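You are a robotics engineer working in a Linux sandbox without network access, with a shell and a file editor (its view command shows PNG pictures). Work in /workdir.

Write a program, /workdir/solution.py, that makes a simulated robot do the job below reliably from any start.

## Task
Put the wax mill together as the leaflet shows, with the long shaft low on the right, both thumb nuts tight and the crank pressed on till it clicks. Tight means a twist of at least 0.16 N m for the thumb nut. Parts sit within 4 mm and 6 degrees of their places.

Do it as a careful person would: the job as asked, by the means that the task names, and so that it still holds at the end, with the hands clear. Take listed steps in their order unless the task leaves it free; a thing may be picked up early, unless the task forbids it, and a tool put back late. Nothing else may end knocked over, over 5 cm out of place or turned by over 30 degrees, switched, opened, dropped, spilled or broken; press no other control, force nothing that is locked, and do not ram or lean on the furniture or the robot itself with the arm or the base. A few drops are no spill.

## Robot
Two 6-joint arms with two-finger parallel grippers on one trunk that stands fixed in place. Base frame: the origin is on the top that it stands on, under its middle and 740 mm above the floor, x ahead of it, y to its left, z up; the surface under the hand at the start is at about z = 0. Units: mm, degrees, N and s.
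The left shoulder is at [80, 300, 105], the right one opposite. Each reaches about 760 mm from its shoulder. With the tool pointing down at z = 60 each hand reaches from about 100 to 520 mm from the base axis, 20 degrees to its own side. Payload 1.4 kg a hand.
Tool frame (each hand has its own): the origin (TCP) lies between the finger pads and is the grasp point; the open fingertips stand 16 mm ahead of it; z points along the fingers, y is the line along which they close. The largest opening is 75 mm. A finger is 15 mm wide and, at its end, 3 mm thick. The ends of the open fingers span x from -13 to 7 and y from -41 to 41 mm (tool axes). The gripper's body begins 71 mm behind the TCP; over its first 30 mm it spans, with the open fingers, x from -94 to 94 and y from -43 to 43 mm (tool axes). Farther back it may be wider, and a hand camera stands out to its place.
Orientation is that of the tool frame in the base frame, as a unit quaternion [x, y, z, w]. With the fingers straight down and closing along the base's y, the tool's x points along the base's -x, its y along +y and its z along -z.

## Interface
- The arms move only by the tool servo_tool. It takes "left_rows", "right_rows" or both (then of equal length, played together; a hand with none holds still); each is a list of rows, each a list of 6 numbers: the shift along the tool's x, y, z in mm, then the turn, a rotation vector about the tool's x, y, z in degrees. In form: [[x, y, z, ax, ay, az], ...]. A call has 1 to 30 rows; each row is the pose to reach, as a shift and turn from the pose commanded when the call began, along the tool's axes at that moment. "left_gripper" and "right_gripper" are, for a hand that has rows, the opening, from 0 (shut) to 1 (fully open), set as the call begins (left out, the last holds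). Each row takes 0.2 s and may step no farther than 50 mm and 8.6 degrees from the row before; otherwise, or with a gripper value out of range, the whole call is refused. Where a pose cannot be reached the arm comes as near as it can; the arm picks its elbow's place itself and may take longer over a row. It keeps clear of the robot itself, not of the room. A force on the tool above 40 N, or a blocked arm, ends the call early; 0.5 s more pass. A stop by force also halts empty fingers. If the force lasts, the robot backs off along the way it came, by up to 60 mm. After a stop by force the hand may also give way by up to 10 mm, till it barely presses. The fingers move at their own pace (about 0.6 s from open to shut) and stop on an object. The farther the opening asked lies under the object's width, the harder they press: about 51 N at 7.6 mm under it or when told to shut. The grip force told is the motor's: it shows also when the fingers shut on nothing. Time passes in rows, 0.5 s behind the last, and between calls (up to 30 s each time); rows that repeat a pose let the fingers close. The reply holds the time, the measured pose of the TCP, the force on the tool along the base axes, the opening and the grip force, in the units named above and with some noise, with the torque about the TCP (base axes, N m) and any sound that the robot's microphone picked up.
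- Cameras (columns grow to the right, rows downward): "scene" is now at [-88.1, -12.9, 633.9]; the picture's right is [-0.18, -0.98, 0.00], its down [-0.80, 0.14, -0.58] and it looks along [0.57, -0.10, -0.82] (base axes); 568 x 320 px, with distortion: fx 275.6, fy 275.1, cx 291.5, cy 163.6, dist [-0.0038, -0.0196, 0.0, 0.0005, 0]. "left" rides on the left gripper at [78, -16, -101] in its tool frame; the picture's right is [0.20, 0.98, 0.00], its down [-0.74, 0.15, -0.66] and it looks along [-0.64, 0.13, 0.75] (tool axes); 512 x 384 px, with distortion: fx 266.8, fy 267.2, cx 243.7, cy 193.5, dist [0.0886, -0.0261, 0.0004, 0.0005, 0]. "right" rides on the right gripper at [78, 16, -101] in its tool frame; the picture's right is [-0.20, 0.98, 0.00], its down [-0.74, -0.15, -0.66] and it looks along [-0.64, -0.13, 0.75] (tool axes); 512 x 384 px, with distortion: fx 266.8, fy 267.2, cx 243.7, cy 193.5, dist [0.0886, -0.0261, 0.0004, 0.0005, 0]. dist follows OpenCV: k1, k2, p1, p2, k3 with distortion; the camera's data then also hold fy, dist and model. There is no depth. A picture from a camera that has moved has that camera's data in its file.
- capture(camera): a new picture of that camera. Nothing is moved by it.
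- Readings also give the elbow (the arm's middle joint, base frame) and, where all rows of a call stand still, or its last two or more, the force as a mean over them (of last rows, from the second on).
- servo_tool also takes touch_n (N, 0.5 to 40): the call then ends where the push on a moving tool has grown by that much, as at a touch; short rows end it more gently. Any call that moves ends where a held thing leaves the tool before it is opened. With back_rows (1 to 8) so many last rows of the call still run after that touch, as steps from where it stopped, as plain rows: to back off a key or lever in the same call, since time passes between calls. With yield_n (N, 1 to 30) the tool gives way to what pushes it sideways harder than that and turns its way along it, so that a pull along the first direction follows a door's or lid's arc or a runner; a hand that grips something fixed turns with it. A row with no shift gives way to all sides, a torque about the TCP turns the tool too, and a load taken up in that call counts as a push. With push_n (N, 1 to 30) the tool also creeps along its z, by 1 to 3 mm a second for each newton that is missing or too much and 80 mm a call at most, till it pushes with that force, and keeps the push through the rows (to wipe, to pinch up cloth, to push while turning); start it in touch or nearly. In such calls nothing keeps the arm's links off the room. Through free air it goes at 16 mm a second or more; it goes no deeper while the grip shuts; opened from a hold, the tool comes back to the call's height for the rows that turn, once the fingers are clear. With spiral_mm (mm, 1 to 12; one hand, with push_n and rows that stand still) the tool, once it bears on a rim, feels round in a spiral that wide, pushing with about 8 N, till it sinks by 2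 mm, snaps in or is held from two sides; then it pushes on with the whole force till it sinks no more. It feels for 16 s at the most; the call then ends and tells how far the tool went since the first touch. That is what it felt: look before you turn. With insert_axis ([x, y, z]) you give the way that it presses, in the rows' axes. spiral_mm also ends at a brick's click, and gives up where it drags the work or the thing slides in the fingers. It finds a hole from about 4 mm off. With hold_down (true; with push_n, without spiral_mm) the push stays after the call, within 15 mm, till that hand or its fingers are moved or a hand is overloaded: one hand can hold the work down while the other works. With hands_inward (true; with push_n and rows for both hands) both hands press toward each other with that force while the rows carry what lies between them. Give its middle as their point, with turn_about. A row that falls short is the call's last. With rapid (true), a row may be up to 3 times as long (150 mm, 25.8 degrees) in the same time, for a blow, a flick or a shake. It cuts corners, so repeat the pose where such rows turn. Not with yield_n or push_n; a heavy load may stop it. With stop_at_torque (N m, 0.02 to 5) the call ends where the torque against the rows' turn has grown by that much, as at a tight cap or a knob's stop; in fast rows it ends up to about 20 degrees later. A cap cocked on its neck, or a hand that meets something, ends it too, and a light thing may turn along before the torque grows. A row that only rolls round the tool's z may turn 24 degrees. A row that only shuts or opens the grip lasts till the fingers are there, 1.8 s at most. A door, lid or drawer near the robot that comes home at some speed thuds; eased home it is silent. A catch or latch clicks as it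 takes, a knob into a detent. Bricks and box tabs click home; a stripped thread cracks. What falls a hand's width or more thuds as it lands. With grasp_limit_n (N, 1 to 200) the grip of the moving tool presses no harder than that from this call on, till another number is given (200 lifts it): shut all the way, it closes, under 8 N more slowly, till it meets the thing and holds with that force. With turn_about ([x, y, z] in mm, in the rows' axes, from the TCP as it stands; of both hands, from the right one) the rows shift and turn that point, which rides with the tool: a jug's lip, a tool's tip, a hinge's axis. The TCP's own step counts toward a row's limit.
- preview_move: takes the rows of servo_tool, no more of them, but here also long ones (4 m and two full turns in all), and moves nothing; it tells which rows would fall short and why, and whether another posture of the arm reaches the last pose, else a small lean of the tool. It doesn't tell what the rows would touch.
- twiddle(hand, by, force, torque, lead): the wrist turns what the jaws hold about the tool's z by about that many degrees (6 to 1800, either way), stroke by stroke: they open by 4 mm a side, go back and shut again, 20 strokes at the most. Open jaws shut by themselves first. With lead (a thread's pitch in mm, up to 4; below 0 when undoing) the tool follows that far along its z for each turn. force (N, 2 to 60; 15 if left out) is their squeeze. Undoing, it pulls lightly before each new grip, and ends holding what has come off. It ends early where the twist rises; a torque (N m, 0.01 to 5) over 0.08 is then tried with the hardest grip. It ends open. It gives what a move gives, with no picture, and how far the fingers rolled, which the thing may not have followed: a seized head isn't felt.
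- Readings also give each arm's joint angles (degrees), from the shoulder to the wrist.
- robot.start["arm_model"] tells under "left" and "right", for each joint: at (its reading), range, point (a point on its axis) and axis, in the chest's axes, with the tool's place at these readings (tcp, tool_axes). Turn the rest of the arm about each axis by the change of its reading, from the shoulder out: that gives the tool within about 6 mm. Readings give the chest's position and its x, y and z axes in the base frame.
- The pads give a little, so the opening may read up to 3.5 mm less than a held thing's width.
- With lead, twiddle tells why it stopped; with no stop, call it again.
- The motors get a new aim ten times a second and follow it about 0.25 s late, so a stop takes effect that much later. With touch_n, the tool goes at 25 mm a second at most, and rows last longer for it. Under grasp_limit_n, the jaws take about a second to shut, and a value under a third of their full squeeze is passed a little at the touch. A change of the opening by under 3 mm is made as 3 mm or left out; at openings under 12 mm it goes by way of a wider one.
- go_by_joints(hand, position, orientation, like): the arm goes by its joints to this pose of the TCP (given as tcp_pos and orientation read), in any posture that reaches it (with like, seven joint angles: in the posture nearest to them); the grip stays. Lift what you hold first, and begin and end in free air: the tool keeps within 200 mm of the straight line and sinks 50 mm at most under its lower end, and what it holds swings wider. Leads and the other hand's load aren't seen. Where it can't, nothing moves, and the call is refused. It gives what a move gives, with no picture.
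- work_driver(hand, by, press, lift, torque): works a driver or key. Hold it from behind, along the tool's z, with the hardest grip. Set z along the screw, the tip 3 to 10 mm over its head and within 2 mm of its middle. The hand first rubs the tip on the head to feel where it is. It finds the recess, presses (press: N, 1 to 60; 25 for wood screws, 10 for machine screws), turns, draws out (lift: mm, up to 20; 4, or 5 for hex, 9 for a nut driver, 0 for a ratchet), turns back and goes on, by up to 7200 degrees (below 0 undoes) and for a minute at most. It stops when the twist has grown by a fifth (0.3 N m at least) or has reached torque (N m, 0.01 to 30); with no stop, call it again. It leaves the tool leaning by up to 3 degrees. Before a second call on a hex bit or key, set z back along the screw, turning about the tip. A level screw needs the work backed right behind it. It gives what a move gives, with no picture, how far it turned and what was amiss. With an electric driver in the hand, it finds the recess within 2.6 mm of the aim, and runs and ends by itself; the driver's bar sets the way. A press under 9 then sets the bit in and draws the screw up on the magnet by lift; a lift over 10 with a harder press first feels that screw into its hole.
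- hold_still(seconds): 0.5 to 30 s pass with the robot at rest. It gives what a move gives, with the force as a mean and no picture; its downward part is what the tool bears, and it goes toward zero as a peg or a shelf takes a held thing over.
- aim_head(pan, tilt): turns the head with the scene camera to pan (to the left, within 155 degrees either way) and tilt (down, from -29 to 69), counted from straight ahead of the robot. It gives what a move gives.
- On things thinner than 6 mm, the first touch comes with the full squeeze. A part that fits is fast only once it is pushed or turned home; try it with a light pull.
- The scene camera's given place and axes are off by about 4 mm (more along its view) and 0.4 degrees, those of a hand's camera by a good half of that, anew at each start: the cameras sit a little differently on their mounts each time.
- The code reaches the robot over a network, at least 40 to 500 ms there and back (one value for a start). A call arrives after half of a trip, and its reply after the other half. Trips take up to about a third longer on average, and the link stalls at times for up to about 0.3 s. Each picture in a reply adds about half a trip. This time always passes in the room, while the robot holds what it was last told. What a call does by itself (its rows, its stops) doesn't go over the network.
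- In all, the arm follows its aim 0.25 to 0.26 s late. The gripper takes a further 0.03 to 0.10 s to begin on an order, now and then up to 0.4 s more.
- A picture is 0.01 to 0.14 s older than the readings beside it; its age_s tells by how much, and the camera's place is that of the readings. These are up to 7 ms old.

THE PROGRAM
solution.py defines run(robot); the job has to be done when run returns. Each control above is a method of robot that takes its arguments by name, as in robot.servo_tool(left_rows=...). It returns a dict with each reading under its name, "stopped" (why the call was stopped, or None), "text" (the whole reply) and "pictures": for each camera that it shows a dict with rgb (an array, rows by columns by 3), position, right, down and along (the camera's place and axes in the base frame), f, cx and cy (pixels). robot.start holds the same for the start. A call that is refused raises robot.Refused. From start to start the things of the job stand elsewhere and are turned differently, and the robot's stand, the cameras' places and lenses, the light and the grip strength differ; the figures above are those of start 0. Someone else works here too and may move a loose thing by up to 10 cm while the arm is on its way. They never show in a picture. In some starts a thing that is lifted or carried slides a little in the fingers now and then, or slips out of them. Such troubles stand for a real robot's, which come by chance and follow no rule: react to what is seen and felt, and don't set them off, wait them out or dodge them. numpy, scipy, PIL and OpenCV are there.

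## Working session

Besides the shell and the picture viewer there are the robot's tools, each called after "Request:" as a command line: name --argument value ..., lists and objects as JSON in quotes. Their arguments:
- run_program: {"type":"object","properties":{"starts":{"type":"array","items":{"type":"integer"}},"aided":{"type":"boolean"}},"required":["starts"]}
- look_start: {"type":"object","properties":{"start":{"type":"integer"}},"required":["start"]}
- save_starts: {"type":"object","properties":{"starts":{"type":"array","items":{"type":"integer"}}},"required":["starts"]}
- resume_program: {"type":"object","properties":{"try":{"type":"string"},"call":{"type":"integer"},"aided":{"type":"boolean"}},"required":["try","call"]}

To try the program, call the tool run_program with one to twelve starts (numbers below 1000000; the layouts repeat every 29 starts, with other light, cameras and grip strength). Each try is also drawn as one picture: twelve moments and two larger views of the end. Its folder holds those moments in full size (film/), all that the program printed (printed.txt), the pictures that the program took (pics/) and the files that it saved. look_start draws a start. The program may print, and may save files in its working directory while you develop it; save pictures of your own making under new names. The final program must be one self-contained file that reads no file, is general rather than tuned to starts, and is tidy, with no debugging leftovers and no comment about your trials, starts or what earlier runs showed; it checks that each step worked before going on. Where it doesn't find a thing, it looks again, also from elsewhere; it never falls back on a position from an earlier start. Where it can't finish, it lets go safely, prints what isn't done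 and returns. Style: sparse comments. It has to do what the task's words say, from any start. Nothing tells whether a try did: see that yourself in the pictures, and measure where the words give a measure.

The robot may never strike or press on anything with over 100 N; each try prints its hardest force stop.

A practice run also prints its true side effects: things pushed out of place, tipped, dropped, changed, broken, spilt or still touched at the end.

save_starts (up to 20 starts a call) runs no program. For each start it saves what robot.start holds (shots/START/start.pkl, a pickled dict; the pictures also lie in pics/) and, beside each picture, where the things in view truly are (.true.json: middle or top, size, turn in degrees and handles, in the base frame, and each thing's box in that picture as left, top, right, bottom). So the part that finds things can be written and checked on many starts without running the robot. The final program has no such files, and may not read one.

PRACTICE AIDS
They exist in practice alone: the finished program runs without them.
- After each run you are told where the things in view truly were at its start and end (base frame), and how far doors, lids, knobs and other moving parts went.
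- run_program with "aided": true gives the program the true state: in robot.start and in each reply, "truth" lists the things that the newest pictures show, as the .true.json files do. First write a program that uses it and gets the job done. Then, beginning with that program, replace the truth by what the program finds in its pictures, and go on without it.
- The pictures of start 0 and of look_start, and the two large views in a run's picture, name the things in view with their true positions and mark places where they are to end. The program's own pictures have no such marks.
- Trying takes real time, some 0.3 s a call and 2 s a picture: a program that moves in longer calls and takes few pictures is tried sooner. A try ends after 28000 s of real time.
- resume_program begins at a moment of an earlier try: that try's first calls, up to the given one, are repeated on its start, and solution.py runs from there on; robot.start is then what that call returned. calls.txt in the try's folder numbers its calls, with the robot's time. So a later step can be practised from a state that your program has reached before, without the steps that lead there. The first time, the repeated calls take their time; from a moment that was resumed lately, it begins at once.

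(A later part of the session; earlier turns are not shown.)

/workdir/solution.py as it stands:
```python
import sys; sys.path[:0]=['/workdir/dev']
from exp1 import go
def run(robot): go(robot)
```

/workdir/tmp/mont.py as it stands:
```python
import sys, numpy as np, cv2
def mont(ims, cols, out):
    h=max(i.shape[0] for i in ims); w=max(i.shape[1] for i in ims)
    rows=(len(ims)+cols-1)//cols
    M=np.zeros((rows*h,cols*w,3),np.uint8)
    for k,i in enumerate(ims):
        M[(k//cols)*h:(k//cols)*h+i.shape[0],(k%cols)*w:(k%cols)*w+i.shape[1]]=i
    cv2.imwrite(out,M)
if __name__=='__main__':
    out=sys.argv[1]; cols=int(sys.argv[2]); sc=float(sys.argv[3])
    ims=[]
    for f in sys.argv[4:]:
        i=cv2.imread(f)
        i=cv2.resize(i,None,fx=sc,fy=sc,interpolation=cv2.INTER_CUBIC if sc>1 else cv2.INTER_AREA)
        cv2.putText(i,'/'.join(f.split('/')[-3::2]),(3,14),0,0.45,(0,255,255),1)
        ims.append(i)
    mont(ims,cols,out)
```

```bash
cd /workdir; cat src/f_world.py src/i_find.py
```

```text
from e_arm import *


# ---------------------------------------------------------------- what is known of arms and things

# Errors of an arm: six joint offsets, the give of three joints, what is left at the tool, the camera's mount.
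OFFSETS, GIVE, REST, MOUNT = slice(0, 6), slice(6, 9), slice(9, 15), slice(15, 21)
REST_SIGMA = np.array([1.2, 1.2, 1.2, 0.3, 0.3, 0.3])
ARM_SIGMA = np.r_[[1.6] * 6, [0.12] * 3, REST_SIGMA, [2.0] * 3, [0.3] * 3]
HEAD_SIGMA = np.r_[[0] * 15, 3, 3, 6, [0.4] * 3]
MASS = dict(long=0.3, short=0.3, trough=0.1, bridge=0.1, board=0.05, crank=0.1)


class Thing:
    """Its pose is in the base frame or, while it is held, in that tool's frame."""

    def __init__(self, kind, T):
        self.kind, self.shape, self.T = kind, SHAPES[kind], T
        self.hand = self.grasp = self.plan = None
        self.placed = self.fitted = False


class Arm:
    def __init__(self, hand, start):
        self.hand, self.side = hand, 1 if hand == "left" else -1
        self.base = (np.array(start["arm_model"][hand]["point"][0]) + start["chest position"])[:2]
        self.errors, self.load, self.way_out = np.zeros(21), None, []
        self.errors[GIVE] = 0.12
        self.parked = np.array([15.0 * self.side, -30, 90, 70, 0, 0])
        self.take_readings(start)
        self.aim = self.read
        self.mount = inv(self.read) @ View(start["pictures"][hand]).pose

    def take_readings(self, reply):
        R = Rotation.from_quat(reply[self.hand + "_orientation"]).as_matrix()
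        self.read, self.opening = pose(reply[self.hand + "_tcp_pos"], R), reply[self.hand + "_opening"]
        self.force, self.torque = (np.array(reply[self.hand + k]) for k in ("_force", "_wrist_torque"))
        self.squeeze = reply[self.hand + "_gripper_force"]

    def offsets(self, q, errors):
        """True less read joint angles; the pitch joints give under the weight that they carry."""
        tool, links = forward(self.base, q)
        out = np.array([*rot(EZ * q[0])[:2, 0], 0])
        r = np.r_[links[:, :3, 3] @ out, apply(tool, [(-44.2, 0, -166.2), (-44, 0, -100), (0, 0, 0)]) @ out]
        at = np.r_[(r[:3] + r[1:4]) / 2, r[3:]]
        mass = np.array([1.2, 1.0, 0.4, 0.4, 0.7, MASS.get(self.load.kind, 0) if self.load else 0])
        torque = [mass[k:] @ (at[k:] - r[k]) * 9.81e-3 for k in range(3)]
        return errors[OFFSETS] + np.r_[0, errors[GIVE] * torque, 0, 0]

    def true(self, read=None, errors=None):
        errors = self.errors if errors is None else errors
        q = backward(self.base, self.read if read is None else read)[0]
        return forward(self.base, q + self.offsets(q, errors))[0] @ twist(errors[REST])

    def as_read(self, T):
        q = backward(self.base, T @ inv(twist(self.errors[REST])))[0]
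        return forward(self.base, q - self.offsets(q - self.offsets(q, self.errors), self.errors))[0]

    def camera(self, given, errors):
        return self.true(given @ inv(self.mount), errors) @ self.mount @ twist(errors[MOUNT])

    def joints(self):
        return backward(self.base, self.true())[0]

    def bodies(self, q=None):
        tool, links = forward(self.base, self.joints() if q is None else q)
        hand = [(HAND[self.hand], tool)] + [(shape, tool @ T) for shape, T in fingers(self.opening)]
        return hand + list(zip(LINKS, links))


class Head:
    hand = "scene"

    def __init__(self):
        self.errors = np.zeros(21)

    @staticmethod
    def camera(given, errors):
        return given @ twist(errors[MOUNT])


class World:
    """A Kalman filter over the errors of arms and cameras and the poses of the things."""

    def __init__(self, start):
        self.arms, self.head = [Arm(hand, start) for hand in HANDS], Head()
        self.things, self.slots, self.cov, self.white = [], {}, np.zeros((0, 0)), {}
        self.last_seen, self.fallen = {}, set()
        for arm in self.arms:
            self.assume(arm, np.diag(ARM_SIGMA ** 2))
        self.assume(self.head, np.diag(HEAD_SIGMA ** 2))
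        self.fixtures = [(ARM_FOOT, flat(*arm.base)) for arm in self.arms] + [(HEAD_POLE, np.eye(4))]

    def assume(self, key, cov):
        if key not in self.slots:
            self.slots[key] = np.arange(len(cov)) + len(self.cov)
            self.cov = np.pad(self.cov, (0, len(cov)))
        i = self.slots[key]
        self.cov[i] = self.cov[:, i] = 0
        self.cov[np.ix_(i, i)] = cov

    def loosen(self, key, cov, part=slice(None)):
        i = self.slots[key][part]
        self.cov[np.ix_(i, i)] += cov

    def travelled(self, arm, way):
        keep, i = np.exp(-way / 200), self.slots[arm][REST]
        arm.errors[REST] *= keep
        self.cov[i] *= keep
        self.cov[:, i] *= keep
        self.loosen(arm, np.diag(REST_SIGMA ** 2) * (1 - keep ** 2), REST)

    def lay(self, thing, T, shift, turn):
        """Takes the thing to lie on the table, within so many mm and degrees."""
        thing.T, thing.hand = T, None
        self.assume(thing, planar(T, shift, turn))
        if thing not in self.things:
            self.things.append(thing)

    def attach(self, thing, T, sigmas):
        """Takes the thing to sit in the mill, so that it shares the doubt of the frame's pose."""
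        thing.T, thing.hand = T, None
        self.assume(thing, spread(sigmas))
        i, j, A = self.slots[thing], self.slots[self.frame], adjoint(inv(T) @ self.frame.T)
        self.cov[i] += A @ self.cov[j]
        self.cov[:, i] += self.cov[:, j] @ A.T

    def forget(self, thing):
        self.things.remove(thing)
        self.last_seen[thing.kind] = self.place(thing)[:3, 3]
        if thing.hand:
            thing.hand.load = None
            self.fallen.add(thing.kind)

    def of_kind(self, *kinds):
        return [t for t in self.things if t.kind in kinds]

    @property
    def frame(self):
        return self.of_kind("frame")[0]

    @staticmethod
    def place(thing):
        return thing.T if thing.hand is None else thing.hand.true() @ thing.T

    def shot(self, eye, picture):
        """A picture, with its colours set against the table's."""
        view = View(picture)
        view.eye = eye
        uv = np.stack(np.meshgrid(*(np.arange(3, n, 6) for n in view.size)), -1).reshape(-1, 2)
        X = self.table_points(view, uv)
        bare = (X[:, 0] > -100) & (X[:, 0] < 700) & (np.abs(X[:, 1]) < 600)
        bare &= view.mask(self.in_view(view))[uv[:, 1], uv[:, 0]] == 0
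        tint = view.tint[uv[bare, 1], uv[bare, 0]]
        if len(tint) > 400:
            self.white[eye] = np.median(tint[tint[:, 2] > np.percentile(tint[:, 2], 30)], 0)
        view.tint -= self.white.get(eye, 0)
        return view

    @staticmethod
    def table_points(view, uv, height=0.0):
        C = view.eye.camera(view.pose, view.eye.errors)
        D = view.rays(uv) @ C[:3, :3].T
        return C[:3, 3] + D * (height - C[2, 3]) / np.minimum(D[:, 2:], -1e-3)

    def seen_from(self, view, thing, errors):
        eye = view.eye
        if thing.hand is eye:
            return inv(eye.mount @ twist(errors[MOUNT])) @ thing.T
        return inv(eye.camera(view.pose, errors)) @ self.place(thing)

    def in_view(self, view, but=None):
        """Everything that may hide something, in the camera's frame."""
        eye = view.eye
        bodies = [(t.shape, self.seen_from(view, t, eye.errors)) for t in self.things if t is not but]
        C = inv(eye.camera(view.pose, eye.errors))
        robot = self.fixtures + [body for arm in self.arms if arm is not eye for body in arm.bodies()]
        bodies += [(shape, C @ T) for shape, T in robot]
        if eye is not self.head:
            C = inv(eye.mount @ twist(eye.errors[MOUNT]))
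            bodies += [(shape, C @ T) for shape, T in fingers(eye.opening) + [(PALM, np.eye(4))]]
        return [(shape, T) for shape, T in bodies if view.may_show(shape, T)]

    def match(self, view, thing, others=None):
        """Fits a thing to a picture without taking the result over."""
        eye = view.eye
        T = self.seen_from(view, thing, eye.errors)
        G = np.zeros((6, len(self.cov)))
        for k, i in enumerate(self.slots[eye]):
            if self.cov[i, i] > 0:
                G[:, i] = untwist(inv(T) @ self.seen_from(view, thing, eye.errors + 0.02 * np.eye(21)[k])) * 50
        G[:, self.slots[thing]] = np.eye(6)
        before = G @ self.cov @ G.T + np.diag([0.2, 0.2, 0.2, 0.05, 0.05, 0.05]) ** 2
        others = self.in_view(view, thing) if others is None else others
        d, after, share, length = view.fit(thing.shape, T, before, others)
        return dict(G=G, before=before, after=after, d=d, share=share, length=length)

    def accept(self, m):
        gain = self.cov @ m["G"].T @ inv(m["before"])
        self.cov -= gain @ (m["before"] - m["after"]) @ gain.T
        change = gain @ m["d"]
        for key, i in self.slots.items():
            if isinstance(key, Thing):
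                key.T = key.T @ twist(change[i])
            else:
                key.errors += change[i]

    def observe(self, view, thing, least=0.45):
        """Takes over what the picture shows of a thing; tells whether it was there."""
        m = self.match(view, thing)
        if m["share"] > least:
            self.accept(m)
        return m["share"] > least
from h_plan import *


# ---------------------------------------------------------------- finding things

# For each kind: its colours, the first of them telling most, and the turns on the table worth trying.
LOOKS = dict(frame=(("green",), range(-30, 31, 15)), rack=(("wood", "steel"), range(-30, 31, 15)),
             trough=(("copper",), range(0, 180, 15)), bridge=(("red",), range(0, 180, 15)),
             board=(("brown",), range(0, 180, 12)), block=(("brass",), range(0, 180, 15)),
             crank=(("iron", "wood"), range(0, 360, 15)), nut=(("iron",), [0]),
             long=(("steel",), range(0, 360, 15)), short=(("steel",), range(0, 180, 15)))
COUNT = dict(frame=1, trough=1, bridge=1, board=1, cradle=1, crank=1, block=2, nut=2, long=1, short=1)
TABLE_LOW, TABLE_HIGH = np.array([[-130, -640], [740, 580]])
# The leaflet's print: across, up and how dark it is there.
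PRINT = np.array([(y, z, 1.0) for y in (148, 50, -50, -148) for z in (108, 183)]
                 + [(160, 33, 1), (30, 42, 2), (-85, 40, 2), (-130, 40, 2), (170, 250, 1), (100, 250, 1)]
                 + [(y, z, 0) for y in (196, 99, 0, -99, -196) for z in (110, 190)]
                 + [(y, z, 0) for y in (160, 80, -20) for z in (75, 155)]
                 + [(y, 40, 0) for y in (198, 90, -35)] + [(y, 250, 0) for y in (20, -60, -140)])


def cut(image, x, y, w, h):
    return cv2.warpAffine(image, np.float32([[1, 0, -x], [0, 1, -y]]), (w, h), flags=cv2.INTER_NEAREST)


class Finder(Planner):
    def __init__(self, robot):
        super().__init__(robot)
        self.trial = Thing("nut", np.eye(4))
        cells = np.stack(np.meshgrid(*map(np.arange, TABLE_LOW + 30, TABLE_HIGH - 20, (20, 20)), [10.0]), -1).reshape(-1, 3)
        reach = np.min([norm(cells[:, :2] - arm.base, axis=1) for arm in self.arms], 0)
        self.cells = cells[(reach > 70) & (reach < 640) & (norm(cells, axis=1) > 80)]
        self.unseen, self.hints, self.refuted = np.ones(len(self.cells), bool), [], []

    def clear(self, view, but=None):
        """The pixels that show nothing known."""
        return cv2.dilate(view.mask(self.in_view(view, but)), np.ones((5, 5))) == 0

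    def sightings(self, view, kind, but=None):
        """Poses on the table whose silhouettes cover patches of a kind's colour, with how well they do."""
        shape, (colours, yaws) = SHAPES[kind], LOOKS[kind]
        X = self.table_points(view, np.stack(np.meshgrid(*(np.arange(2, n, 4) for n in view.size)), -1).reshape(-1, 2))
        table = np.uint8(((X[:, :2] > TABLE_LOW) & (X[:, :2] < TABLE_HIGH)).all(1)).reshape(view.size[1] // 4, -1)
        clear = self.clear(view, but) & (cv2.resize(table, view.size, interpolation=cv2.INTER_NEAREST) > 0)
        likes = [np.float32(likeness(view.tint, colour) * clear) for colour in colours]
        C = inv(view.eye.camera(view.pose, view.eye.errors))
        turns = [flat(0, 0, 0, yaw) @ lying(kind) for yaw in yaws]
        if kind in self.fallen:
            turns += [flat(0, 0, 0, yaw) @ lying(kind, up) for up in SIDES.get(kind, ())[1:] for yaw in range(0, 360, 20)]
        middle, level = (shape.low + shape.high) / 2, min((shape.high - shape.low)[2] / 2, 50)
        patches = cv2.morphologyEx(np.uint8(likes[0] > 0.5), cv2.MORPH_OPEN, np.ones((2, 2)))
        joined = cv2.dilate(patches, np.ones((11, 11) if kind == "rack" else (3, 3)))
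        _, labels, stats, centres = cv2.connectedComponentsWithStats(joined)
        found = []
        for k in np.argsort(-stats[1:, 4])[:12] + 1:
            patch, at = (labels == k) & (patches > 0), self.table_points(view, [centres[k]], level)[0]
            area = np.count_nonzero(view.mask([(shape, C @ flat(*at[:2]) @ lying(kind))], colours[:1]))
            if not 0.15 * area < patch.sum() < 3 * area:
                continue
            tried = []
            for turn in turns:
                T = flat(*at[:2]) @ turn
                for slide in (0.5, 0.1):
                    M = view.mask([(shape, C @ T)], colours)
                    x, y, w, h = cv2.boundingRect(M)
                    if not w:
                        break
                    r = int(slide * max(w, h)) + 2
                    score = sum(cv2.matchTemplate(cut(2 * like - clear, x - r, y - r, w + 2 * r, h + 2 * r),
                                                  np.float32(M[y:y + h, x:x + w] == j + 1), cv2.TM_CCORR)
                                for j, like in enumerate(likes))
                    uv = view.project(apply(C, [*apply(T, middle)[:2], level]))
                    ends = self.table_points(view, [uv, uv + cv2.minMaxLoc(score)[3] - r], level)
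                    T = shifted(T, ends[1] - ends[0])
                M = view.mask([(shape, C @ T)], colours)
                hit = np.array([like[M == j + 1].sum() for j, like in enumerate(likes)])
                whole = np.array([(0.3 + 0.7 * clear[M == j + 1]).sum() for j in range(len(likes))]) + 1
                tried.append((min(hit.sum() / (whole.sum() + (patch & (M == 0)).sum()), 1.6 * (hit / whole).min()), T))
            found.append(sorted(tried, key=lambda t: -t[0]))
        return sorted(found, key=lambda tried: -tried[0][0])

    def spot(self, view, kind, but=None):
        """Where a picture shows things of a kind that are not yet known: cover, share of edges met, pose."""
        found, others = [], self.in_view(view, but)
        for tried in self.sightings(view, kind, but)[:4]:
            fits = []
            count = (8 if kind == "block" and view.eye is not self.head else 3) * (3 if kind in self.fallen else 1)
            for cover, T in tried[:count]:
                if cover > max(0.3, 0.8 * tried[0][0]):
                    self.trial.kind, self.trial.shape, self.trial.T = kind, SHAPES[kind], T
                    self.assume(self.trial, planar(T, 3, 6))
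                    m = self.match(view, self.trial, others)
                    fits.append((tried[0][0], m["share"], on_table(kind, T @ twist(m["d"]))))
            found += sorted(fits, key=lambda f: f[1])[-1:]
        return sorted(found, key=lambda f: -f[0] * f[1])

    def spot_leaflet(self, view):
        places = np.array([flat(x, y, 0, yaw) for x in range(450, 740, 8) for y in range(-560, 500, 10)
                           for yaw in range(-15, 16, 5)])
        places = inv(view.pose) @ places
        X = np.c_[PRINT[:, 1] * 138 / 265 - 96, PRINT[:, :2]]
        uv = view.project(X @ places[:, :3, :3].swapaxes(1, 2) + places[:, None, :3, 3])
        shown = view.inside(uv) & (view.sample(np.float32(self.clear(view)), uv) > 0.9)
        dark = -view.sample(cv2.GaussianBlur(view.tint[..., 2], (0, 0), 1.5), uv)
        a, b = (shown * (v - (v * shown).sum(1, keepdims=True) / (shown.sum(1, keepdims=True) + 1e-9))
                for v in (dark, PRINT[:, 2]))
        score = (a * b).sum(1) / (norm(a, axis=1) * norm(b, axis=1) + 1) * np.sqrt(shown.mean(1))
        if score.max() > 0.62:
            T = view.pose @ places[score.argmax()]
            self.lay(Thing("leaflet", T), T, 0, 0)

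    def missing(self):
        return [kind for kind, count in COUNT.items() if len(self.of_kind(kind)) < count]

    def add(self, kind, T, view):
        """Takes a thing as found, unless something else is there or a closer look has ruled it out."""
        X = apply(T, skin(SHAPES[kind], 12))
        if (view.eye is self.head and any(k == kind and norm(p - T[:3, 3]) < 25 for k, p in self.refuted)
                or any(t.shape.distance(apply(inv(self.place(t)), X)).min() < -4 for t in self.things)):
            return
        thing = Thing(kind, T)
        self.lay(thing, T, 6, 8)
        self.observe(view, thing, 0.3)
        if kind == "rack":
            thing.kind, thing.shape = "cradle", SHAPES["cradle"]
            for roller, seat in IN_CRADLE.items():
                self.lay(Thing(roller, seat), thing.T @ seat, 5, 2)

    def scan(self, view):
        """Takes in the missing things that a picture shows, and notes what else may be one."""
        if view.eye is self.head and not self.of_kind("leaflet"):
            self.spot_leaflet(view)
        for kind in self.missing():
            if kind in self.missing() and (kind not in IN_CRADLE or self.of_kind("cradle")):
                sought = "rack" if kind == "cradle" else kind
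                for cover, share, T in self.spot(view, sought):
                    if cover * share < 0.33:
                        self.hints.append((cover * share, sought, T))
                    elif kind in self.missing():
                        self.add(sought, T, view)
        X = apply(inv(view.eye.camera(view.pose, view.eye.errors)), self.cells)
        uv, open_table = view.project(X), cv2.erode(np.float32(self.clear(view)), np.ones((7, 7)))
        self.unseen &= ~((X[:, 2] > 0) & view.inside(uv, 15) & (view.sample(open_table, uv[None])[0] > 0.9))

    def scan_by_head(self, pan, tilt):
        self.call("aim_head", pan=pan, tilt=tilt)
        self.scan(self.look(self.head))

    def vantage(self, arms, target, distances=(200, 260, 320), heading=None, bodies=None):
        """The arm and pose from which a hand's camera best sees a point."""
        turns = np.array([pose(R=tool_axes(yaw, pitch, roll)) for yaw in range(-180, 180, 15)
                          for pitch in range(-20, 71, 10) for roll in (-20, 0, 20)])
        tools, costs = [], []
        for arm in arms:
            sights = np.array([apply(arm.mount, [0, 0.12 * d, d]) for d in distances])
            T = turns @ np.array([pose(-sight) for sight in sights])[:, None]
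            T = pose(target) @ T.reshape(-1, 4, 4)
            q, room = backward(arm.base, T)
            along = T[:, :3, :3] @ arm.mount[:3, 2]
            cost = norm((q - arm.joints()) * JOINT_WORTH, axis=1) / 200 + 20 / np.maximum(room, 1)
            cost += 3 * along[:, 2] if heading is None else 8 * norm(along - heading, axis=1)
            tools.append(T)
            costs.append(np.where((room > 5) & (T[:, 2, 3] > 95) & (T[:, 1, 3] > TABLE_LOW[1] + 60)
                                  & (T[:, 1, 3] < TABLE_HIGH[1] - 60) & (T[:, 0, 3] > TABLE_LOW[0]), cost, np.inf))
        for a, k in cheapest(np.array(costs), 150):
            arm, T = arms[a], tools[a][k]
            q, eye = backward(arm.base, T)[0], (T @ arm.mount)[:3, 3]
            hiding = self.obstacles(arm, bodies or ()) + arm.bodies(q)[3:]
            if (clearance(arm, q[None], hand_points(arm, 75, False), self.obstacles(arm), 30)[0] > 22
                    and View.cast([(shape, pose(-eye) @ B) for shape, B in hiding], (target - eye)[None])[0][0] > 0.93):
                return arm, T
        raise Trouble("no place to look from")

    def scan_by_hand(self, target):
        arm, T = self.vantage(self.arms, target)
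        self.go(arm, T, 75)
        self.scan(self.look(arm))

    def search(self, kind):
        """Looks for a missing thing with the head, then with the hands where the head saw too little."""
        self.unseen[:], self.hints = True, []
        for arm in self.arms:
            self.park(arm)
        for pan, tilt in ((-12, 50), (-55, 62), (40, 60), (-95, 69)):
            if kind in self.missing():
                self.scan_by_head(pan, tilt)
        near = self.last_seen.get(kind, np.mean([t.T[:3, 3] for t in self.things] or self.cells, 0))
        for _ in range(8):
            if kind not in self.missing():
                return
            self.hints = [h for h in self.hints if h[0] > 0.12 and h[1] == kind]
            if self.hints:
                best = max(self.hints, key=lambda h: h[0])
                target = best[2][:3, 3]
            else:
                X = self.cells[self.unseen]
                X = X[np.min([t.shape.distance(apply(inv(t.T), X)) for t in self.things], 0) > 12]
                if not len(X):
                    break
                crowd = np.exp(-norm(X[:, None] - X, axis=2) / 60).sum(1)
                target = X[np.argmax(np.sqrt(crowd) / (norm(X - near, axis=1) + 100))]
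            with contextlib.suppress(Trouble):
                self.scan_by_hand(target)
            self.unseen &= norm(self.cells - target, axis=1) > 45
            self.hints = [h for h in self.hints if norm(h[2][:3, 3] - target) > 40]
        if kind in self.missing():
            self.fallen.add(kind)
            self.refuted = [r for r in self.refuted if r[0] != kind]
```

```bash
cd /workdir; cat src/a_geom.py src/e_arm.py; cat tmp/show.sh tmp/z.py tmp/ov.py; ls tmp shots/0 shots/0/pics pics | head -120
```

```text
"""Assembles the wax mill with two arms, guided by model edges fitted to the camera pictures."""
import contextlib
import dataclasses
import functools
import itertools

import cv2
import numpy as np
from scipy import ndimage
from scipy.spatial import ConvexHull
from scipy.spatial.transform import Rotation

HANDS = ("left", "right")
EX, EY, EZ = np.eye(3)
inv, norm = np.linalg.inv, np.linalg.norm


# ---------------------------------------------------------------- geometry

def skew(v):
    return np.array([[0, -v[2], v[1]], [v[2], 0, -v[0]], [-v[1], v[0], 0.0]])


def rot(v):
    """Rotation matrix of a rotation vector in degrees."""
    v = np.radians(v)
    a = np.sqrt(v @ v)
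    if a < 1e-12:
        return np.eye(3)
    k = skew(v / a)
    return np.eye(3) + np.sin(a) * k + (1 - np.cos(a)) * k @ k


def rotvec(R):
    return np.degrees(cv2.Rodrigues(np.ascontiguousarray(R[:3, :3]))[0].ravel())


def pose(p=(0, 0, 0), R=None):
    T = np.eye(4)
    T[:3, 3] = p
    if R is not None:
        T[:3, :3] = R
    return T


def flat(x, y, z=0.0, yaw=0.0):
    return pose((x, y, z), rot(EZ * yaw))


def twist(d):
    return pose(d[:3], rot(np.asarray(d[3:], float)))


def untwist(T):
    return np.r_[T[:3, 3], rotvec(T)]


def apply(T, X):
    return np.asarray(X, float) @ T[:3, :3].T + T[:3, 3]


def shifted(T, v):
    return pose(v) @ T


def turned(T, v, about):
    R = rot(np.asarray(v, float))
    return pose(about - R @ about, R) @ T


def adjoint(T):
    """Carries a small motion (mm, degrees) given in frame T over to T's parent."""
    R = T[:3, :3]
    return np.block([[R, skew(T[:3, 3]) @ R * np.pi / 180], [np.zeros((3, 3)), R]])


def spread(sigmas, T=np.eye(4)):
    A = adjoint(T)
    return A @ np.diag(np.square(sigmas, dtype=float)) @ A.T


def planar(T, shift, turn):
    """The doubt, in its own axes, of a pose that can only slide and turn on the table."""
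    return spread([shift, shift, 0.1, 0.1, 0.1, turn], pose(R=T[:3, :3].T))


def yaw_of(T):
    return np.degrees(np.arctan2(T[1, 0], T[0, 0]))


def wrap(a, period=360.0):
    return (a + period / 2) % period - period / 2


def tool_axes(yaw, pitch, roll=0.0):
    """Fingers down, leaning by pitch toward the heading yaw, the camera trailing."""
    return rot(EZ * yaw) @ rot(EX * roll) @ rot(-EY * pitch) @ np.diag([-1.0, 1, -1])


def between(A, B, t):
    return pose(A[:3, 3] + t * (B[:3, 3] - A[:3, 3]), rot(t * rotvec(B @ inv(A))) @ A[:3, :3])
from d_vision import *


# ---------------------------------------------------------------- arm geometry

UPPER_ARM, FOREARM, ELBOW_BEND, WRIST_LINK = 264.0, 252.3, 13.76, 74.1
SHOULDER = np.array([20.0, 105.0])
TCP_OFFSET = np.array([44.2, 0, 166.2])
JOINT_LOW, JOINT_HIGH = np.array([[-146, -88, 2, -88, -88, -118], [146, 118, 175, 88, 88, 118]])


def spins(axis, angles):
    """Poses turned about one of the axes by each of the angles."""
    a = np.radians(angles)
    i, j = (axis + 1) % 3, (axis + 2) % 3
    T = np.tile(np.eye(4), np.shape(a) + (1, 1))
    T[..., i, i] = T[..., j, j] = np.cos(a)
    T[..., j, i], T[..., i, j] = np.sin(a), -np.sin(a)
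    return T


def forward(base, q):
    """The poses of upper arm, forearm, wrist and tool."""
    tilt = np.cumsum(q[..., 1:4], -1) - [0, ELBOW_BEND, 0]
    links = spins(2, q[..., :1]) @ spins(1, tilt)
    tool = links[..., 2, :, :] @ spins(0, q[..., 4]) @ spins(2, q[..., 5])
    pan = np.radians(q[..., 0])
    at = np.stack([base[0] + SHOULDER[0] * np.cos(pan), base[1] + SHOULDER[0] * np.sin(pan), SHOULDER[1] + 0 * pan], -1)
    for k, length in enumerate((UPPER_ARM, FOREARM, WRIST_LINK)):
        links[..., k, :3, 3] = at
        at = at + length * links[..., k, :3, 2]
    tool[..., :3, 3] = at + tool[..., :3, :3] @ TCP_OFFSET
    return tool, links


def backward(base, T):
    """Joint angles of tool poses, and the room in degrees that is left to the nearest limit."""
    x, y, z = np.moveaxis(T[..., :3, 3] - T[..., :3, :3] @ TCP_OFFSET - [*base, 0], -1, 0)
    pan = np.arctan2(y, x)
    c, s = np.cos(pan)[..., None], np.sin(pan)[..., None]
    out, across = c * T[..., 0, :3] + s * T[..., 1, :3], c * T[..., 1, :3] - s * T[..., 0, :3]
    tilt = np.arctan2(out[..., 2], T[..., 2, 2]) % (2 * np.pi)
    radius = np.hypot(x, y)
    r, z = radius - WRIST_LINK * np.sin(tilt) - SHOULDER[0], z - WRIST_LINK * np.cos(tilt) - SHOULDER[1]
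    cosine = (r * r + z * z - UPPER_ARM ** 2 - FOREARM ** 2) / (2 * UPPER_ARM * FOREARM)
    bend = np.arccos(np.clip(cosine, -1, 1))
    lift = np.arctan2(r, z) - np.arctan2(FOREARM * np.sin(bend), UPPER_ARM + FOREARM * np.cos(bend))
    q = np.degrees(np.stack([pan, lift, bend, tilt - lift - bend, -np.arcsin(np.clip(across[..., 2], -1, 1)),
                             np.arctan2(across[..., 0], across[..., 1])], -1))
    q += np.array([0, 0, ELBOW_BEND, -ELBOW_BEND, 0, 0])
    room = np.minimum(q - JOINT_LOW, JOINT_HIGH - q).min(-1)
    unusual = np.minimum(np.minimum(np.degrees(bend) - 20, (radius - 60) / 3), 76 - np.abs(q[..., 4]))
    return q, np.minimum(room, unusual)
#!/bin/bash
# show.sh run from to : merged log and calls
r=$(ls -d /workdir/runs/$1* | head -1)
( grep -v capture $r/calls.log | sed 's/left joints.*//; s/right joints.*//; s/servo_tool //; s/^\([0-9]*\) /\1 0 C /'; sed 's/^ *\[*\([0-9]*\) /\1 1 /' $r/log.txt ) | sort -s -n -k1,1 -k2,2 | awk -v a=$2 -v b=$3 '$1>=a && $1<=b {$2=""; print}' | grep -v "${4:-XXXX}" | cut -c1-190
# z.py run n:kind[:half] ... zoomed crops round a thing, plain and with overlay
from viz import *
import glob
ims=[]
for a in sys.argv[1:]:
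    p=a.split(':'); run,n,kind=p[:3]; h=int(p[3]) if len(p)>3 else 40
    d=pickle.load(open(glob.glob('/workdir/runs/%s/ov/%04d.pkl'%(run,int(n)))[0],'rb')); v=View(d['pic'])
    T=[T for k,T in d['items']+d['others'] if k==kind and T[2,3]>0]
    T=min(T,key=lambda T:norm(T[:3,3])); s=SHAPES[kind]
    c=v.project(apply(T,(s.low+s.high)/2)); sc=360/(2*h)
    M=np.float32([[-sc,0,sc*(c[0]+h)],[0,-sc,sc*(c[1]+h)]])
    im=cv2.warpAffine((255*(v.rgb[:,:,::-1]/255)**.55).astype(np.uint8),M,(360,360),flags=cv2.INTER_CUBIC)
    im2=im.copy(); e=v.outline(s,T,[],1.5)
    for u in e['uv']: cv2.circle(im2,tuple(np.int32(np.round(M@[*u,1]))),1,(255,0,255),-1)
    ims+=[im,im2]
mont(ims,4,'/workdir/tmp/a.png')
# ov.py run cols scale calls...
from viz import *
import glob
run=glob.glob('/workdir/runs/'+sys.argv[1]+'*')[0]; cols=int(sys.argv[2]); sc=float(sys.argv[3])
files=sorted(glob.glob(run+'/ov/*.pkl')); want=eval(sys.argv[4]) if len(sys.argv)>4 else None
ims=[]
for f in files:
    n=int(f[-8:-4])
    if want is not None and n not in want: continue
    d=pickle.load(open(f,'rb')); v=View(d['pic'])
    it=[(SHAPES[k],T) for k,T in d['items']]
    items=[(s,T,[o for o in it if o[1] is not T]) for s,T in it]
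    if len(sys.argv)>5: items=[]
    ims.append(overlay(v,items,sc,str(n)+d['label'][:70]))
mont(ims,cols,'/workdir/tmp/a.png')
pics:

shots/0:
pics
start.pkl

shots/0/pics:
000_left.json
000_left.png
000_left.true.json
000_right.json
000_right.png
000_right.true.json
000_scene.json
000_scene.png
000_scene.true.json

tmp:
__pycache__
a.png
b.png
bun.py
cams.pkl
crop.py
cstat.py
dry
dry.py
dry2.py
dryall.sh
fk.py
frame.pkl
hm.py
log.pkl
m.py
mont.py
o1.txt
o2.txt
ov.py
pairs.pkl
parts.pkl
rect.py
show.sh
sr.py
src_v1
t.py
t2.py
t3.py
t4.py
t5.py
t6.py
t7.py
t8.py
t9.py
tri.py
z.py
```

```bash
cd /workdir; grep -n "STEP\|TROUBLE\|crank on\|handle push" runs/015_start13/log.txt | head -30; tmp/show.sh 015_start13 100 140 " [lrs] [a-z]* sh"; ls runs/015_start13 runs/001*/ runs/002*/ | head -80
```

```text
33:[46 99s] STEP ('board', 1)
67:[73 139s] STEP ('long', 1)
98:[99 178s] STEP ('crank', 1)
122:[119 204s] crank on, short 0.4 F [-3.3 -1.4 -1.7] clicks 0
126:[121 206s] handle push 7 short 1.3 F [-1.7 -6.8 -0.6]
130:[123 208s] handle push 11 short 1.0 F [-2.1 -7.2 -1.2]
134:[125 210s] handle push 15 short 1.2 F [-0.5 -8.9  0.1]
137:[127 211s] handle push 19 short 1.0 F [ -3.  -14.6   1.3]
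140:[133 220s] TROUBLE the crank is not on the shaft ['fit', 'press_home']
144:[164 297s] TROUBLE the crank was not found ['fit', 'choose']
158:[226 456s] TROUBLE the crank was not found ['fit', 'choose']
160:[258 536s] TROUBLE the crank was not found ['fit', 'choose']
162:[290 615s] TROUBLE the crank was not found ['fit', 'choose']
176:[350 765s] TROUBLE the crank was not found ['fit', 'choose']
178:[382 843s] TROUBLE the crank was not found ['fit', 'choose']
180:[414 921s] TROUBLE the crank was not found ['fit', 'choose']
100  C 182.8 left_rows=17 | [279.9, 360.4, 320.3] F[1.3, -1.9, 2.0] M[-0.02, 0.01, 0.06] o52.5 g0
101  C 186.7 right_rows=16 right_gripper=0.67 | [231.2, -246.4, 70.7] F[2.4, -1.5, 0.9] M[0.03, -0.03, -0.04] o49.9 g0
103  C 189.0 right_rows=4 | [229.8, -226.3, 27.7] F[-2.1, -0.3, -1.5] M[-0.03, -0.02, -0.01] o49.9 g0
105  C 190.3 right_rows=1 | [230.0, -227.1, 25.6] F[1.4, 0.4, 1.0] M[-0.01, 0.04, 0.0] o49.9 g0
106  C 191.7 right_rows=1 grasp_limit_n=200 right_gripper=0.0 | [230.5, -227.5, 25.5] F[0.8, 1.1, 0.9] M[0.03, -0.03, -0.01] o24.4 g52
107  C 192.8 right_rows=2 | [230.4, -227.0, 55.6] F[0.3, -0.4, -4.0] M[-0.01, -0.05, 0.03] o24.4 g53
108  193s] held crank at [-175.5 -132.3 42.8] miss [ 0.1 0. -5.9] TRUE [-150. -172. 44.] yaw -7.0 tilt 90 err [-3.4 2.1 -0.6]
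108  193s] plan crank right w 26 pad [ 57.7 -43. 0.7] z [0.0, 0.34, -0.94] final c3.3
109  C 195.7 right_rows=8 | [407.1, -228.7, 118.4] F[-1.8, 0.7, -4.2] M[-0.01, -0.03, -0.03] o24.4 g52
110  196s] held crank at [ -1. -137.1 93.1] miss [ 0. 0. -0.4] TRUE [ 27. -174. 98.] yaw -1.0 tilt 90 err [-3.3 -1.1 0.2]
111  C 197.2 right_rows=1 | [407.6, -228.9, 116.3] F[-0.9, 0.1, -0.1] M[0.02, -0.03, -0.02] o24.4 g52
112  197s] held crank at [ -0.6 -137.6 90.6] miss [-0.1 0. -0. ] TRUE [ 28. -175. 96.] yaw 0.0 tilt 90 err [-3.7 -0.5 -0. ]
113  C 199.0 right_rows=3 | [409.0, -203.4, 115.7] F[-0.2, -0.2, -0.6] M[-0.02, 0.0, -0.03] o24.4 g53
114  199s] held crank at [ 1. -113.7 89.8] miss [ 0.3 -0. 0.3] TRUE [ 29. -152. 95.] yaw 0.0 tilt 90 err [-2.4 0.6 -0.3]
115  C 200.5 right_rows=1 | [407.0, -202.6, 115.7] F[-2.7, 0.5, -3.2] M[0.05, -0.04, 0.03] o24.4 g52
116  200s] held crank at [ -0.6 -112.6 89.4] miss [-0.1 0. -0.2] TRUE [ 28. -151. 95.] yaw -1.0 tilt 90 err [-3.2 0.5 -0.5]
116  200s] CHECKPOINT at_crank1
117  C 202.2 right_rows=2 | [406.9, -194.2, 116.5] F[-0.8, -1.8, -0.8] M[0.03, -0.04, 0.06] o24.4 g52
118  C 203.7 right_rows=4 | [406.9, -182.5, 116.3] F[-3.3, -1.4, -1.7] M[0.0, -0.06, 0.08] o24.4 g52
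119  204s] held crank at [ -0.6 -93.9 88.9] miss [-0.9 0. 0. ] TRUE [ 28. -133. 95.] yaw 0.0 tilt 89 err [-2.7 1.4 -0.4]
119  204s] crank on, short 0.4 F [-3.3 -1.4 -1.7] clicks 0
120  C 205.6 right_rows=3 | [406.7, -181.1, 116.5] F[-1.7, -6.8, -0.6] M[0.28, 0.12, 0.35] o24.4 g52
121  206s] held crank at [ -0.5 -94.8 88.9] miss [-1.3 0. 0.4] TRUE [ 28. -133. 95.] yaw 0.0 tilt 89 err [-2.4 0.7 -0.1]
121  206s] handle push 7 short 1.3 F [-1.7 -6.8 -0.6]
122  C 207.6 right_rows=3 | [407.2, -179.2, 117.1] F[-2.1, -7.2, -1.2] M[0.27, 0.03, 0.4] o24.4 g52
123  208s] held crank at [ 0.1 -94.5 88.7] miss [-1.7 0. 0.5] TRUE [ 28. -132. 95.] yaw 0.0 tilt 89 err [-1.8 0.1 0. ]
123  208s] handle push 11 short 1.0 F [-2.1 -7.2 -1.2]
124  C 209.5 right_rows=3 | [407.0, -178.2, 117.4] F[-0.5, -8.9, 0.1] M[0.29, 0.03, 0.36] o24.4 g52
125  210s] held crank at [ 0.2 -94.7 88.1] miss [-2.5 0. 0.3] TRUE [ 28. -132. 96.] yaw 0.0 tilt 88 err [-1.8 -0.1 -1. ]
125  210s] handle push 15 short 1.2 F [-0.5 -8.9 0.1]
126  C 211.4 right_rows=3 | [406.5, -177.3, 117.9] F[-3.0, -14.6, 1.3] M[1.11, 0.15, 0.7] o24.4 g52
127  211s] held crank at [ -0.5 -94.5 89.2] miss [-1.2 0. 0.8] TRUE [ 28. -132. 96.] yaw 1.0 tilt 89 err [-2.2 0.2 -0.5]
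127  211s] handle push 19 short 1.0 F [ -3. -14.6 1.3]
128  C 213.5 right_rows=4 | [406.2, -179.7, 117.8] F[-1.1, -2.8, 1.6] M[0.1, -0.07, 0.18] o24.4 g52
129  C 214.7 right_rows=1 | [406.1, -180.0, 118.0] F[0.3, -1.8, 1.8] M[0.19, 0.11, 0.15] o24.4 g52
130  C 215.9 right_rows=1 right_gripper=0.45 | [407.0, -179.9, 118.4] F[1.8, -2.1, 1.8] M[0.23, 0.14, 0.11] o34.3 g0
131  C 217.4 right_rows=4 | [396.8, -190.2, 163.8] F[0.3, -0.1, -0.3] M[0.0, 0.0, -0.04] o34.6 g0
132  C 220.2 right_rows=10 right_gripper=1.0 | [286.6, -240.7, 99.0] F[1.4, -0.8, 1.6] M[0.0, -0.04, 0.01] o74.6 g0
133  220s] check crank False [-0.5 -3.3 -0.4 -0.2 0. 2.8] TRUE [ 32. -120. 19.] yaw -83.0 tilt 90 err [-33.4 -14.2 42.1]
133  220s] TROUBLE the crank is not on the shaft ['fit', 'press_home']
134  C 221.9 right_rows=1 right_gripper=1.0 | [284.9, -241.0, 96.1] F[0.4, -0.6, 1.0] M[0.04, 0.01, -0.01] o74.6 g0
136  C 225.9 right_rows=13 | [284.7, -357.7, 329.2] F[0.7, -1.7, 0.3] M[0.01, 0.06, 0.05] o74.6 g0
137  C 228.1 aim_head pan=-12 tilt=50
139  C 230.4 aim_head pan=-55 tilt=62
runs/002_start1/:
pics

runs/015_start13:
calls.log
calls.txt
ck_0.pkl
ck_1.pkl
ck_2.pkl
ck_at_board1.pkl
ck_at_crank1.pkl
ck_at_long1.pkl
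ck_end.pkl
film
film.png
log.txt
ov
pics
printed.txt
solution.pyls: cannot access 'runs/001*/': No such file or directory
```

```bash
cd /workdir; cat shots/13/pics/000_scene.true.json | head -c 3500; cat dev/viz.py
```

```text
{"time_s": 0.0, "things": [{"name": "copper trough", "centre": [497.0, 206.0, 23.0], "size": [116.0, 58.0, 46.0], "yaw": 162.0, "tilt": 0, "foot_top_z": [0.0, 46.0], "box": [197, 95, 230, 132]}, {"name": "long shaft roller", "centre": [268.0, 225.0, 30.0], "size": [44.0, 44.0, 191.0], "yaw": 90.0, "tilt": 90, "foot_top_z": [8.0, 52.0], "box": [165, 164, 234, 182]}, {"name": "short shaft roller", "centre": [358.0, 240.0, 30.0], "size": [44.0, 44.0, 162.0], "yaw": -90.0, "tilt": 90, "foot_top_z": [8.0, 52.0], "box": [171, 138, 227, 156]}, {"name": "bearing block", "centre": [148.0, -49.0, 15.0], "size": [27.0, 26.0, 30.0], "yaw": 159.0, "tilt": 0, "foot_top_z": [0.0, 30.0], "box": [295, 198, 307, 213]}, {"name": "bearing block", "centre": [145.0, -138.0, 15.0], "size": [27.0, 26.0, 30.0], "yaw": 35.0, "tilt": 0, "foot_top_z": [0.0, 30.0], "box": [327, 196, 342, 212]}, {"name": "bridge plate", "centre": [474.0, -270.0, 14.0], "size": [172.0, 70.0, 28.0], "yaw": 74.0, "tilt": 0, "foot_top_z": [0.0, 28.0], "box": [329, 102, 380, 125]}, {"name": "feed board", "centre": [587.0, -43.0, 6.0], "size": [168.0, 48.0, 12.0], "yaw": -30.0, "tilt": 0, "foot_top_z": [0.0, 12.0], "box": [271, 77, 301, 113]}, {"name": "thumb nut", "centre": [147.0, -492.0, 9.0], "size": [30.0, 30.0, 17.0], "yaw": 149.0, "tilt": 0, "foot_top_z": [0.0, 17.0], "box": [453, 187, 467, 199]}, {"name": "mill crank", "centre": [197.0, -222.0, 13.0], "size": [84.0, 26.0, 74.0], "yaw": -6.0, "tilt": 90, "foot_top_z": [0.0, 26.0], "box": [348, 170, 373, 199]}, {"name": "leaflet", "centre":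 [667.0, -353.0, 133.0], "size": [420.0, 193.0, 265.0], "yaw": -91.0, "tilt": 0, "foot_top_z": [0.0, 265.0], "box": [308, -9, 447, 96]}]}import sys; sys.path[:0]=['/workdir/src','/workdir/dev','/workdir/tmp']
from f_world import *
from mont import mont
import pickle,json,time
np.set_printoptions(linewidth=200,suppress=True,precision=2)
def overlay(v,items,sc=2,label='',gamma=.7):
    im=(255*(v.rgb[:,:,::-1]/255)**gamma).astype(np.uint8); im=cv2.resize(im,None,fx=sc,fy=sc,interpolation=cv2.INTER_CUBIC)
    for (shape,T,oth),col in zip(items,[(255,0,255),(255,255,0),(0,255,255),(255,0,0)]*9):
        e=v.outline(shape,T,oth,3)
        if e is None: continue
        for u in e['uv']:
            x,y=np.round((u+.5)*sc-.5).astype(int); im[y,x]=col
            if sc>1.5: im[y:y+2,x:x+1]=col
    if v.size[0]==512: im=im[::-1,::-1].copy()
    cv2.putText(im,label,(3,14),0,0.5,(0,255,255),1)
    return im
def truth_pose(t):
    n=t['name']; x,y,_=t['centre']; yaw=t['yaw']
    k={'copper trough':'trough','long shaft roller':'long','short shaft roller':'short','bearing block':'block','bridge plate':'bridge','feed board':'board','thumb nut':'nut','mill crank':'crank','leaflet':'leaflet'}[n]
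    if k=='crank': return k,flat(x,y,13,yaw)@pose((-29,37,0))
    if k=='leaflet': return k,flat(x,y,0,yaw+90)
    if k in('long','short'): return k,flat(x,y,t['centre'][2],wrap(yaw-90,180))@pose((0,14.25*(k=='long'),0))
    return k,flat(x,y,0,yaw-90)

NAMED=dict(SHAPES,f0=FINGERS[0],f1=FINGERS[1],palm=PALM,hl=HAND['left'],hr=HAND['right'],l0=LINKS[0],l1=LINKS[1],l2=LINKS[2],foot=ARM_FOOT,pole=HEAD_POLE)
```

View /workdir/start0/pics/000_scene.png

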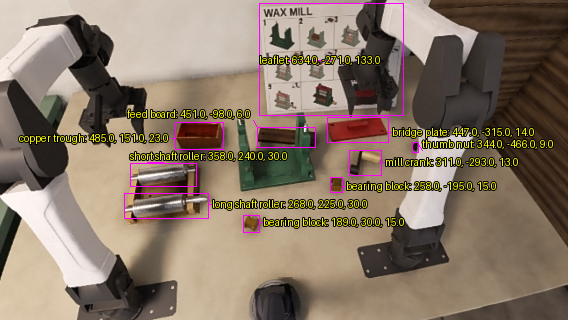

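```bash
cd /workdir; ./py tmp/z.py 015_start13:116:crank:90 015_start13:119:crank:90 015_start13:127:crank:90 015_start13:133:long:120; ls runs/002_start1/pics | head -50; ls runs | head -12
```

```text
000_left.json
000_left.png
000_right.json
000_right.png
000_scene.json
000_scene.png
002_start1
003_start2
004_start2
005_start2
006_start2
007_start2
008_start2
008_start5
009_start0
009_start2
010_start0
010_start2
```

View /workdir/tmp/a.png

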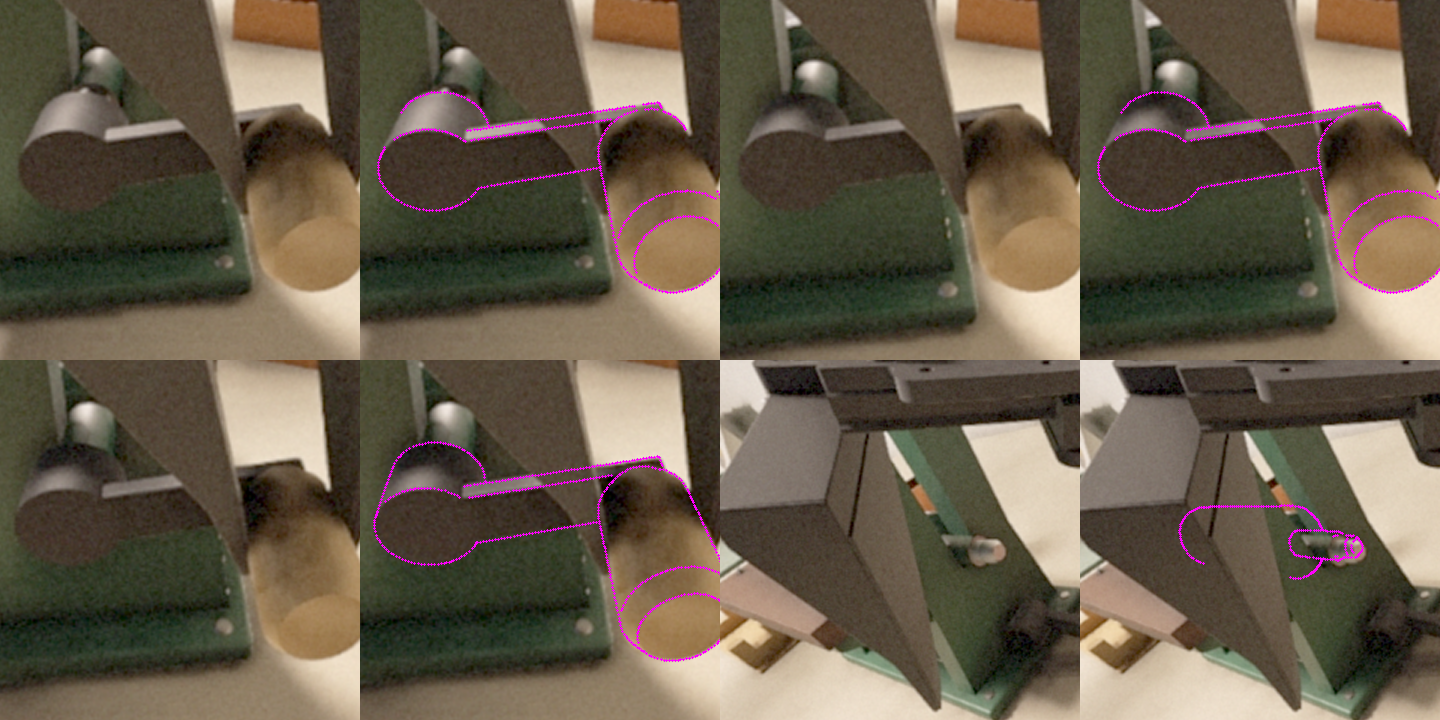

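```bash
cd /workdir; cat tmp/rect.py; ls runs/003_start2 runs/004_start2 runs/005_start2 | head -60; ls runs/003_start2/pics | head -40; sed -n 1,60p runs/003_start2/solution.py
```

```text
import sys; sys.path.insert(0,'/workdir/dev'); sys.path.insert(0,'/workdir/tmp')
from kin import *
from mont import mont
import pickle,cv2
def campose(p): return pose(Rot.from_matrix(np.c_[p['right'],p['down'],p['along']]).as_matrix(),p['position'])
def proj(p,X,C=None):
    C=campose(p) if C is None else C
    Y=(X-C[:3,3])@C[:3,:3]; x=Y[...,0]/Y[...,2]; y=Y[...,1]/Y[...,2]; r=x*x+y*y; k=p['dist']; g=1+k[0]*r+k[1]*r*r
    return np.stack([p['f']*(x*g+2*k[2]*x*y+k[3]*(r+2*x*x))+p['cx'],p['fy']*(y*g+k[2]*(r+2*y*y)+2*k[3]*x*y)+p['cy']],-1)
def rect(p,T,ax,ur,vr,w,sc=3,C=None,grid=20,gam=0.6):
    u=np.arange(ur[0],ur[1],1/sc); v=np.arange(vr[0],vr[1],np.sign(vr[1]-vr[0])/sc); U,V=np.meshgrid(u,v)
    X=np.zeros(U.shape+(3,)); X[...,ax[0]]=U; X[...,ax[1]]=V; X[...,3-sum(ax)]=w
    uv=proj(p,X@T[:3,:3].T+T[:3,3],C).astype(np.float32)
    im=cv2.remap(p['rgb'][:,:,::-1].copy(),uv[...,0],uv[...,1],cv2.INTER_CUBIC); im=(255*(im/255.)**gam).astype(np.uint8)
    o=im.copy()
    for a in range(int(np.ceil(ur[0]/grid))*grid,int(ur[1]),grid):
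        i=int(round((a-ur[0])*sc)); cv2.line(o,(i,0),(i,len(v)),(255,255,0),1); cv2.putText(im,str(a),(i+1,10),0,.38,(0,0,255),1)
    for a in range(int(np.ceil(min(vr)/grid))*grid,int(max(vr)),grid):
        i=int(round(abs(a-vr[0])*sc)); cv2.line(o,(0,i),(len(u),i),(255,255,0),1); cv2.putText(im,str(a),(0,i-1),0,.38,(0,0,255),1)
    return cv2.addWeighted(im,.7,o,.3,0)
def tool(e,h): return pose(Rot.from_quat(e['last'][h+'_orientation']).as_matrix(),e['last'][h+'_tcp_pos'])
if __name__=='__main__':
    L=pickle.load(open('runs/007_start2/log.pkl','rb'))
    ims=[rect(L[0]['pic'],tool(L[0],'left'),(0,2),(-130,120),(-230,40),40,2.4),rect(L[1]['pic'],tool(L[1],'left'),(0,2),(-130,120),(-230,40),-40,2.4),rect(L[1]['pic'],tool(L[1],'left'),(0,2),(-130,120),(-230,40),-5,2.4),
    rect(L[2]['pic'],tool(L[2],'left'),(1,2),(-120,120),(-230,40),0,2.4),rect(L[3]['pic'],tool(L[3],'left'),(1,2),(-120,120),(-230,40),-44,2.4),rect(L[4]['pic'],tool(L[4],'left'),(0,1),(-130,120),(-120,120),-70,2.4)]
    mont(ims,3,'tmp/a.png')
runs/003_start2:
calls.txt
film
film.png
pics
printed.txt
solution.py

runs/004_start2:
calls.txt
film
film.png
log.pkl
pics
printed.txt
solution.py

runs/005_start2:
calls.txt
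film
film.png
log.pkl
pics
printed.txt
solution.py
000_left.json
000_left.png
000_right.json
000_right.png
000_scene.json
000_scene.png
003_right.json
003_right.png
005_right.json
005_right.png
008_right.json
008_right.png
012_right.json
012_right.png
014_right.json
014_right.png
016_right.json
016_right.png
020_right.json
020_right.png
022_right.json
022_right.png
024_right.json
024_right.png
028_scene.json
028_scene.png
import numpy as np, os, sys, pickle
from scipy.spatial.transform import Rotation as Rot

def T(R,p):
    M=np.eye(4); M[:3,:3]=R; M[:3,3]=p; return M
DOWN=np.diag([-1.,1,-1])
def ori(yaw=0,pitch=0,roll=0):
    return Rot.from_euler('ZYX',[yaw,-pitch,roll],degrees=True).as_matrix()@DOWN

class B:
    def __init__(s,robot):
        s.r=robot; s.last=robot.start
        s.cmd={h:s.pose(h) for h in('left','right')}
    def pose(s,h):
        return T(Rot.from_quat(s.last[h+'_orientation']).as_matrix(),s.last[h+'_tcp_pos'])
    def go(s,h,p,R,step=30,**kw):
        D=np.linalg.inv(s.cmd[h])@T(R,p)
        rv=Rot.from_matrix(D[:3,:3]).as_rotvec(degrees=True)
        n=int(max(1,np.ceil(np.linalg.norm(D[:3,3])/step),np.ceil(np.linalg.norm(rv)/8)))
        rows=[list(np.r_[D[:3,3],rv]*(k+1)/n) for k in range(n)]
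        s.last=s.r.servo_tool(**{h+'_rows':rows},**kw)
        s.cmd[h]=T(R,p)
        E=np.linalg.inv(s.cmd[h])@s.pose(h)
        print(h,'cmd',np.round(p),'err',np.round(s.pose(h)[:3,3]-p,1),np.round(Rot.from_matrix(E[:3,:3]).as_rotvec(degrees=True),1),s.last['stopped'],list(s.last['pictures']),s.last[h+'_joint angles'],s.last[h+'_force'])

def run(robot):
    print(os.getcwd(),os.listdir('.'),sys.version,os.path.exists('/workdir/tmp/mont.py'),os.cpu_count())
    b=B(robot)
    b.go('right',[400,-300,300],ori())
    print(b.last['text'])
    for y in(-270,-150,-30):
        for x,z in((600,300),(545,215),(510,150)):
            b.go('right',[x,y,z],ori(0,30))
            r=robot.capture(camera='right')
        b.go('right',[520,y,300],ori(0,30))
    print(r['text'],r.keys())
    b.go('right',[400,-300,300],ori())
    robot.capture(camera='scene')
```

```bash
cd /workdir; cat > tmp/t10.py <<'E'
import cv2,numpy as np
from mont import mont
ims=[cv2.imread('runs/003_start2/pics/%03d_right.png'%n)[::-1,::-1] for n in (3,5,8,12,14,16,20,22,24)]
mont([np.ascontiguousarray(i) for i in ims],3,'tmp/a.png')
E
./py tmp/t10.py
```

```text
(no output)
```

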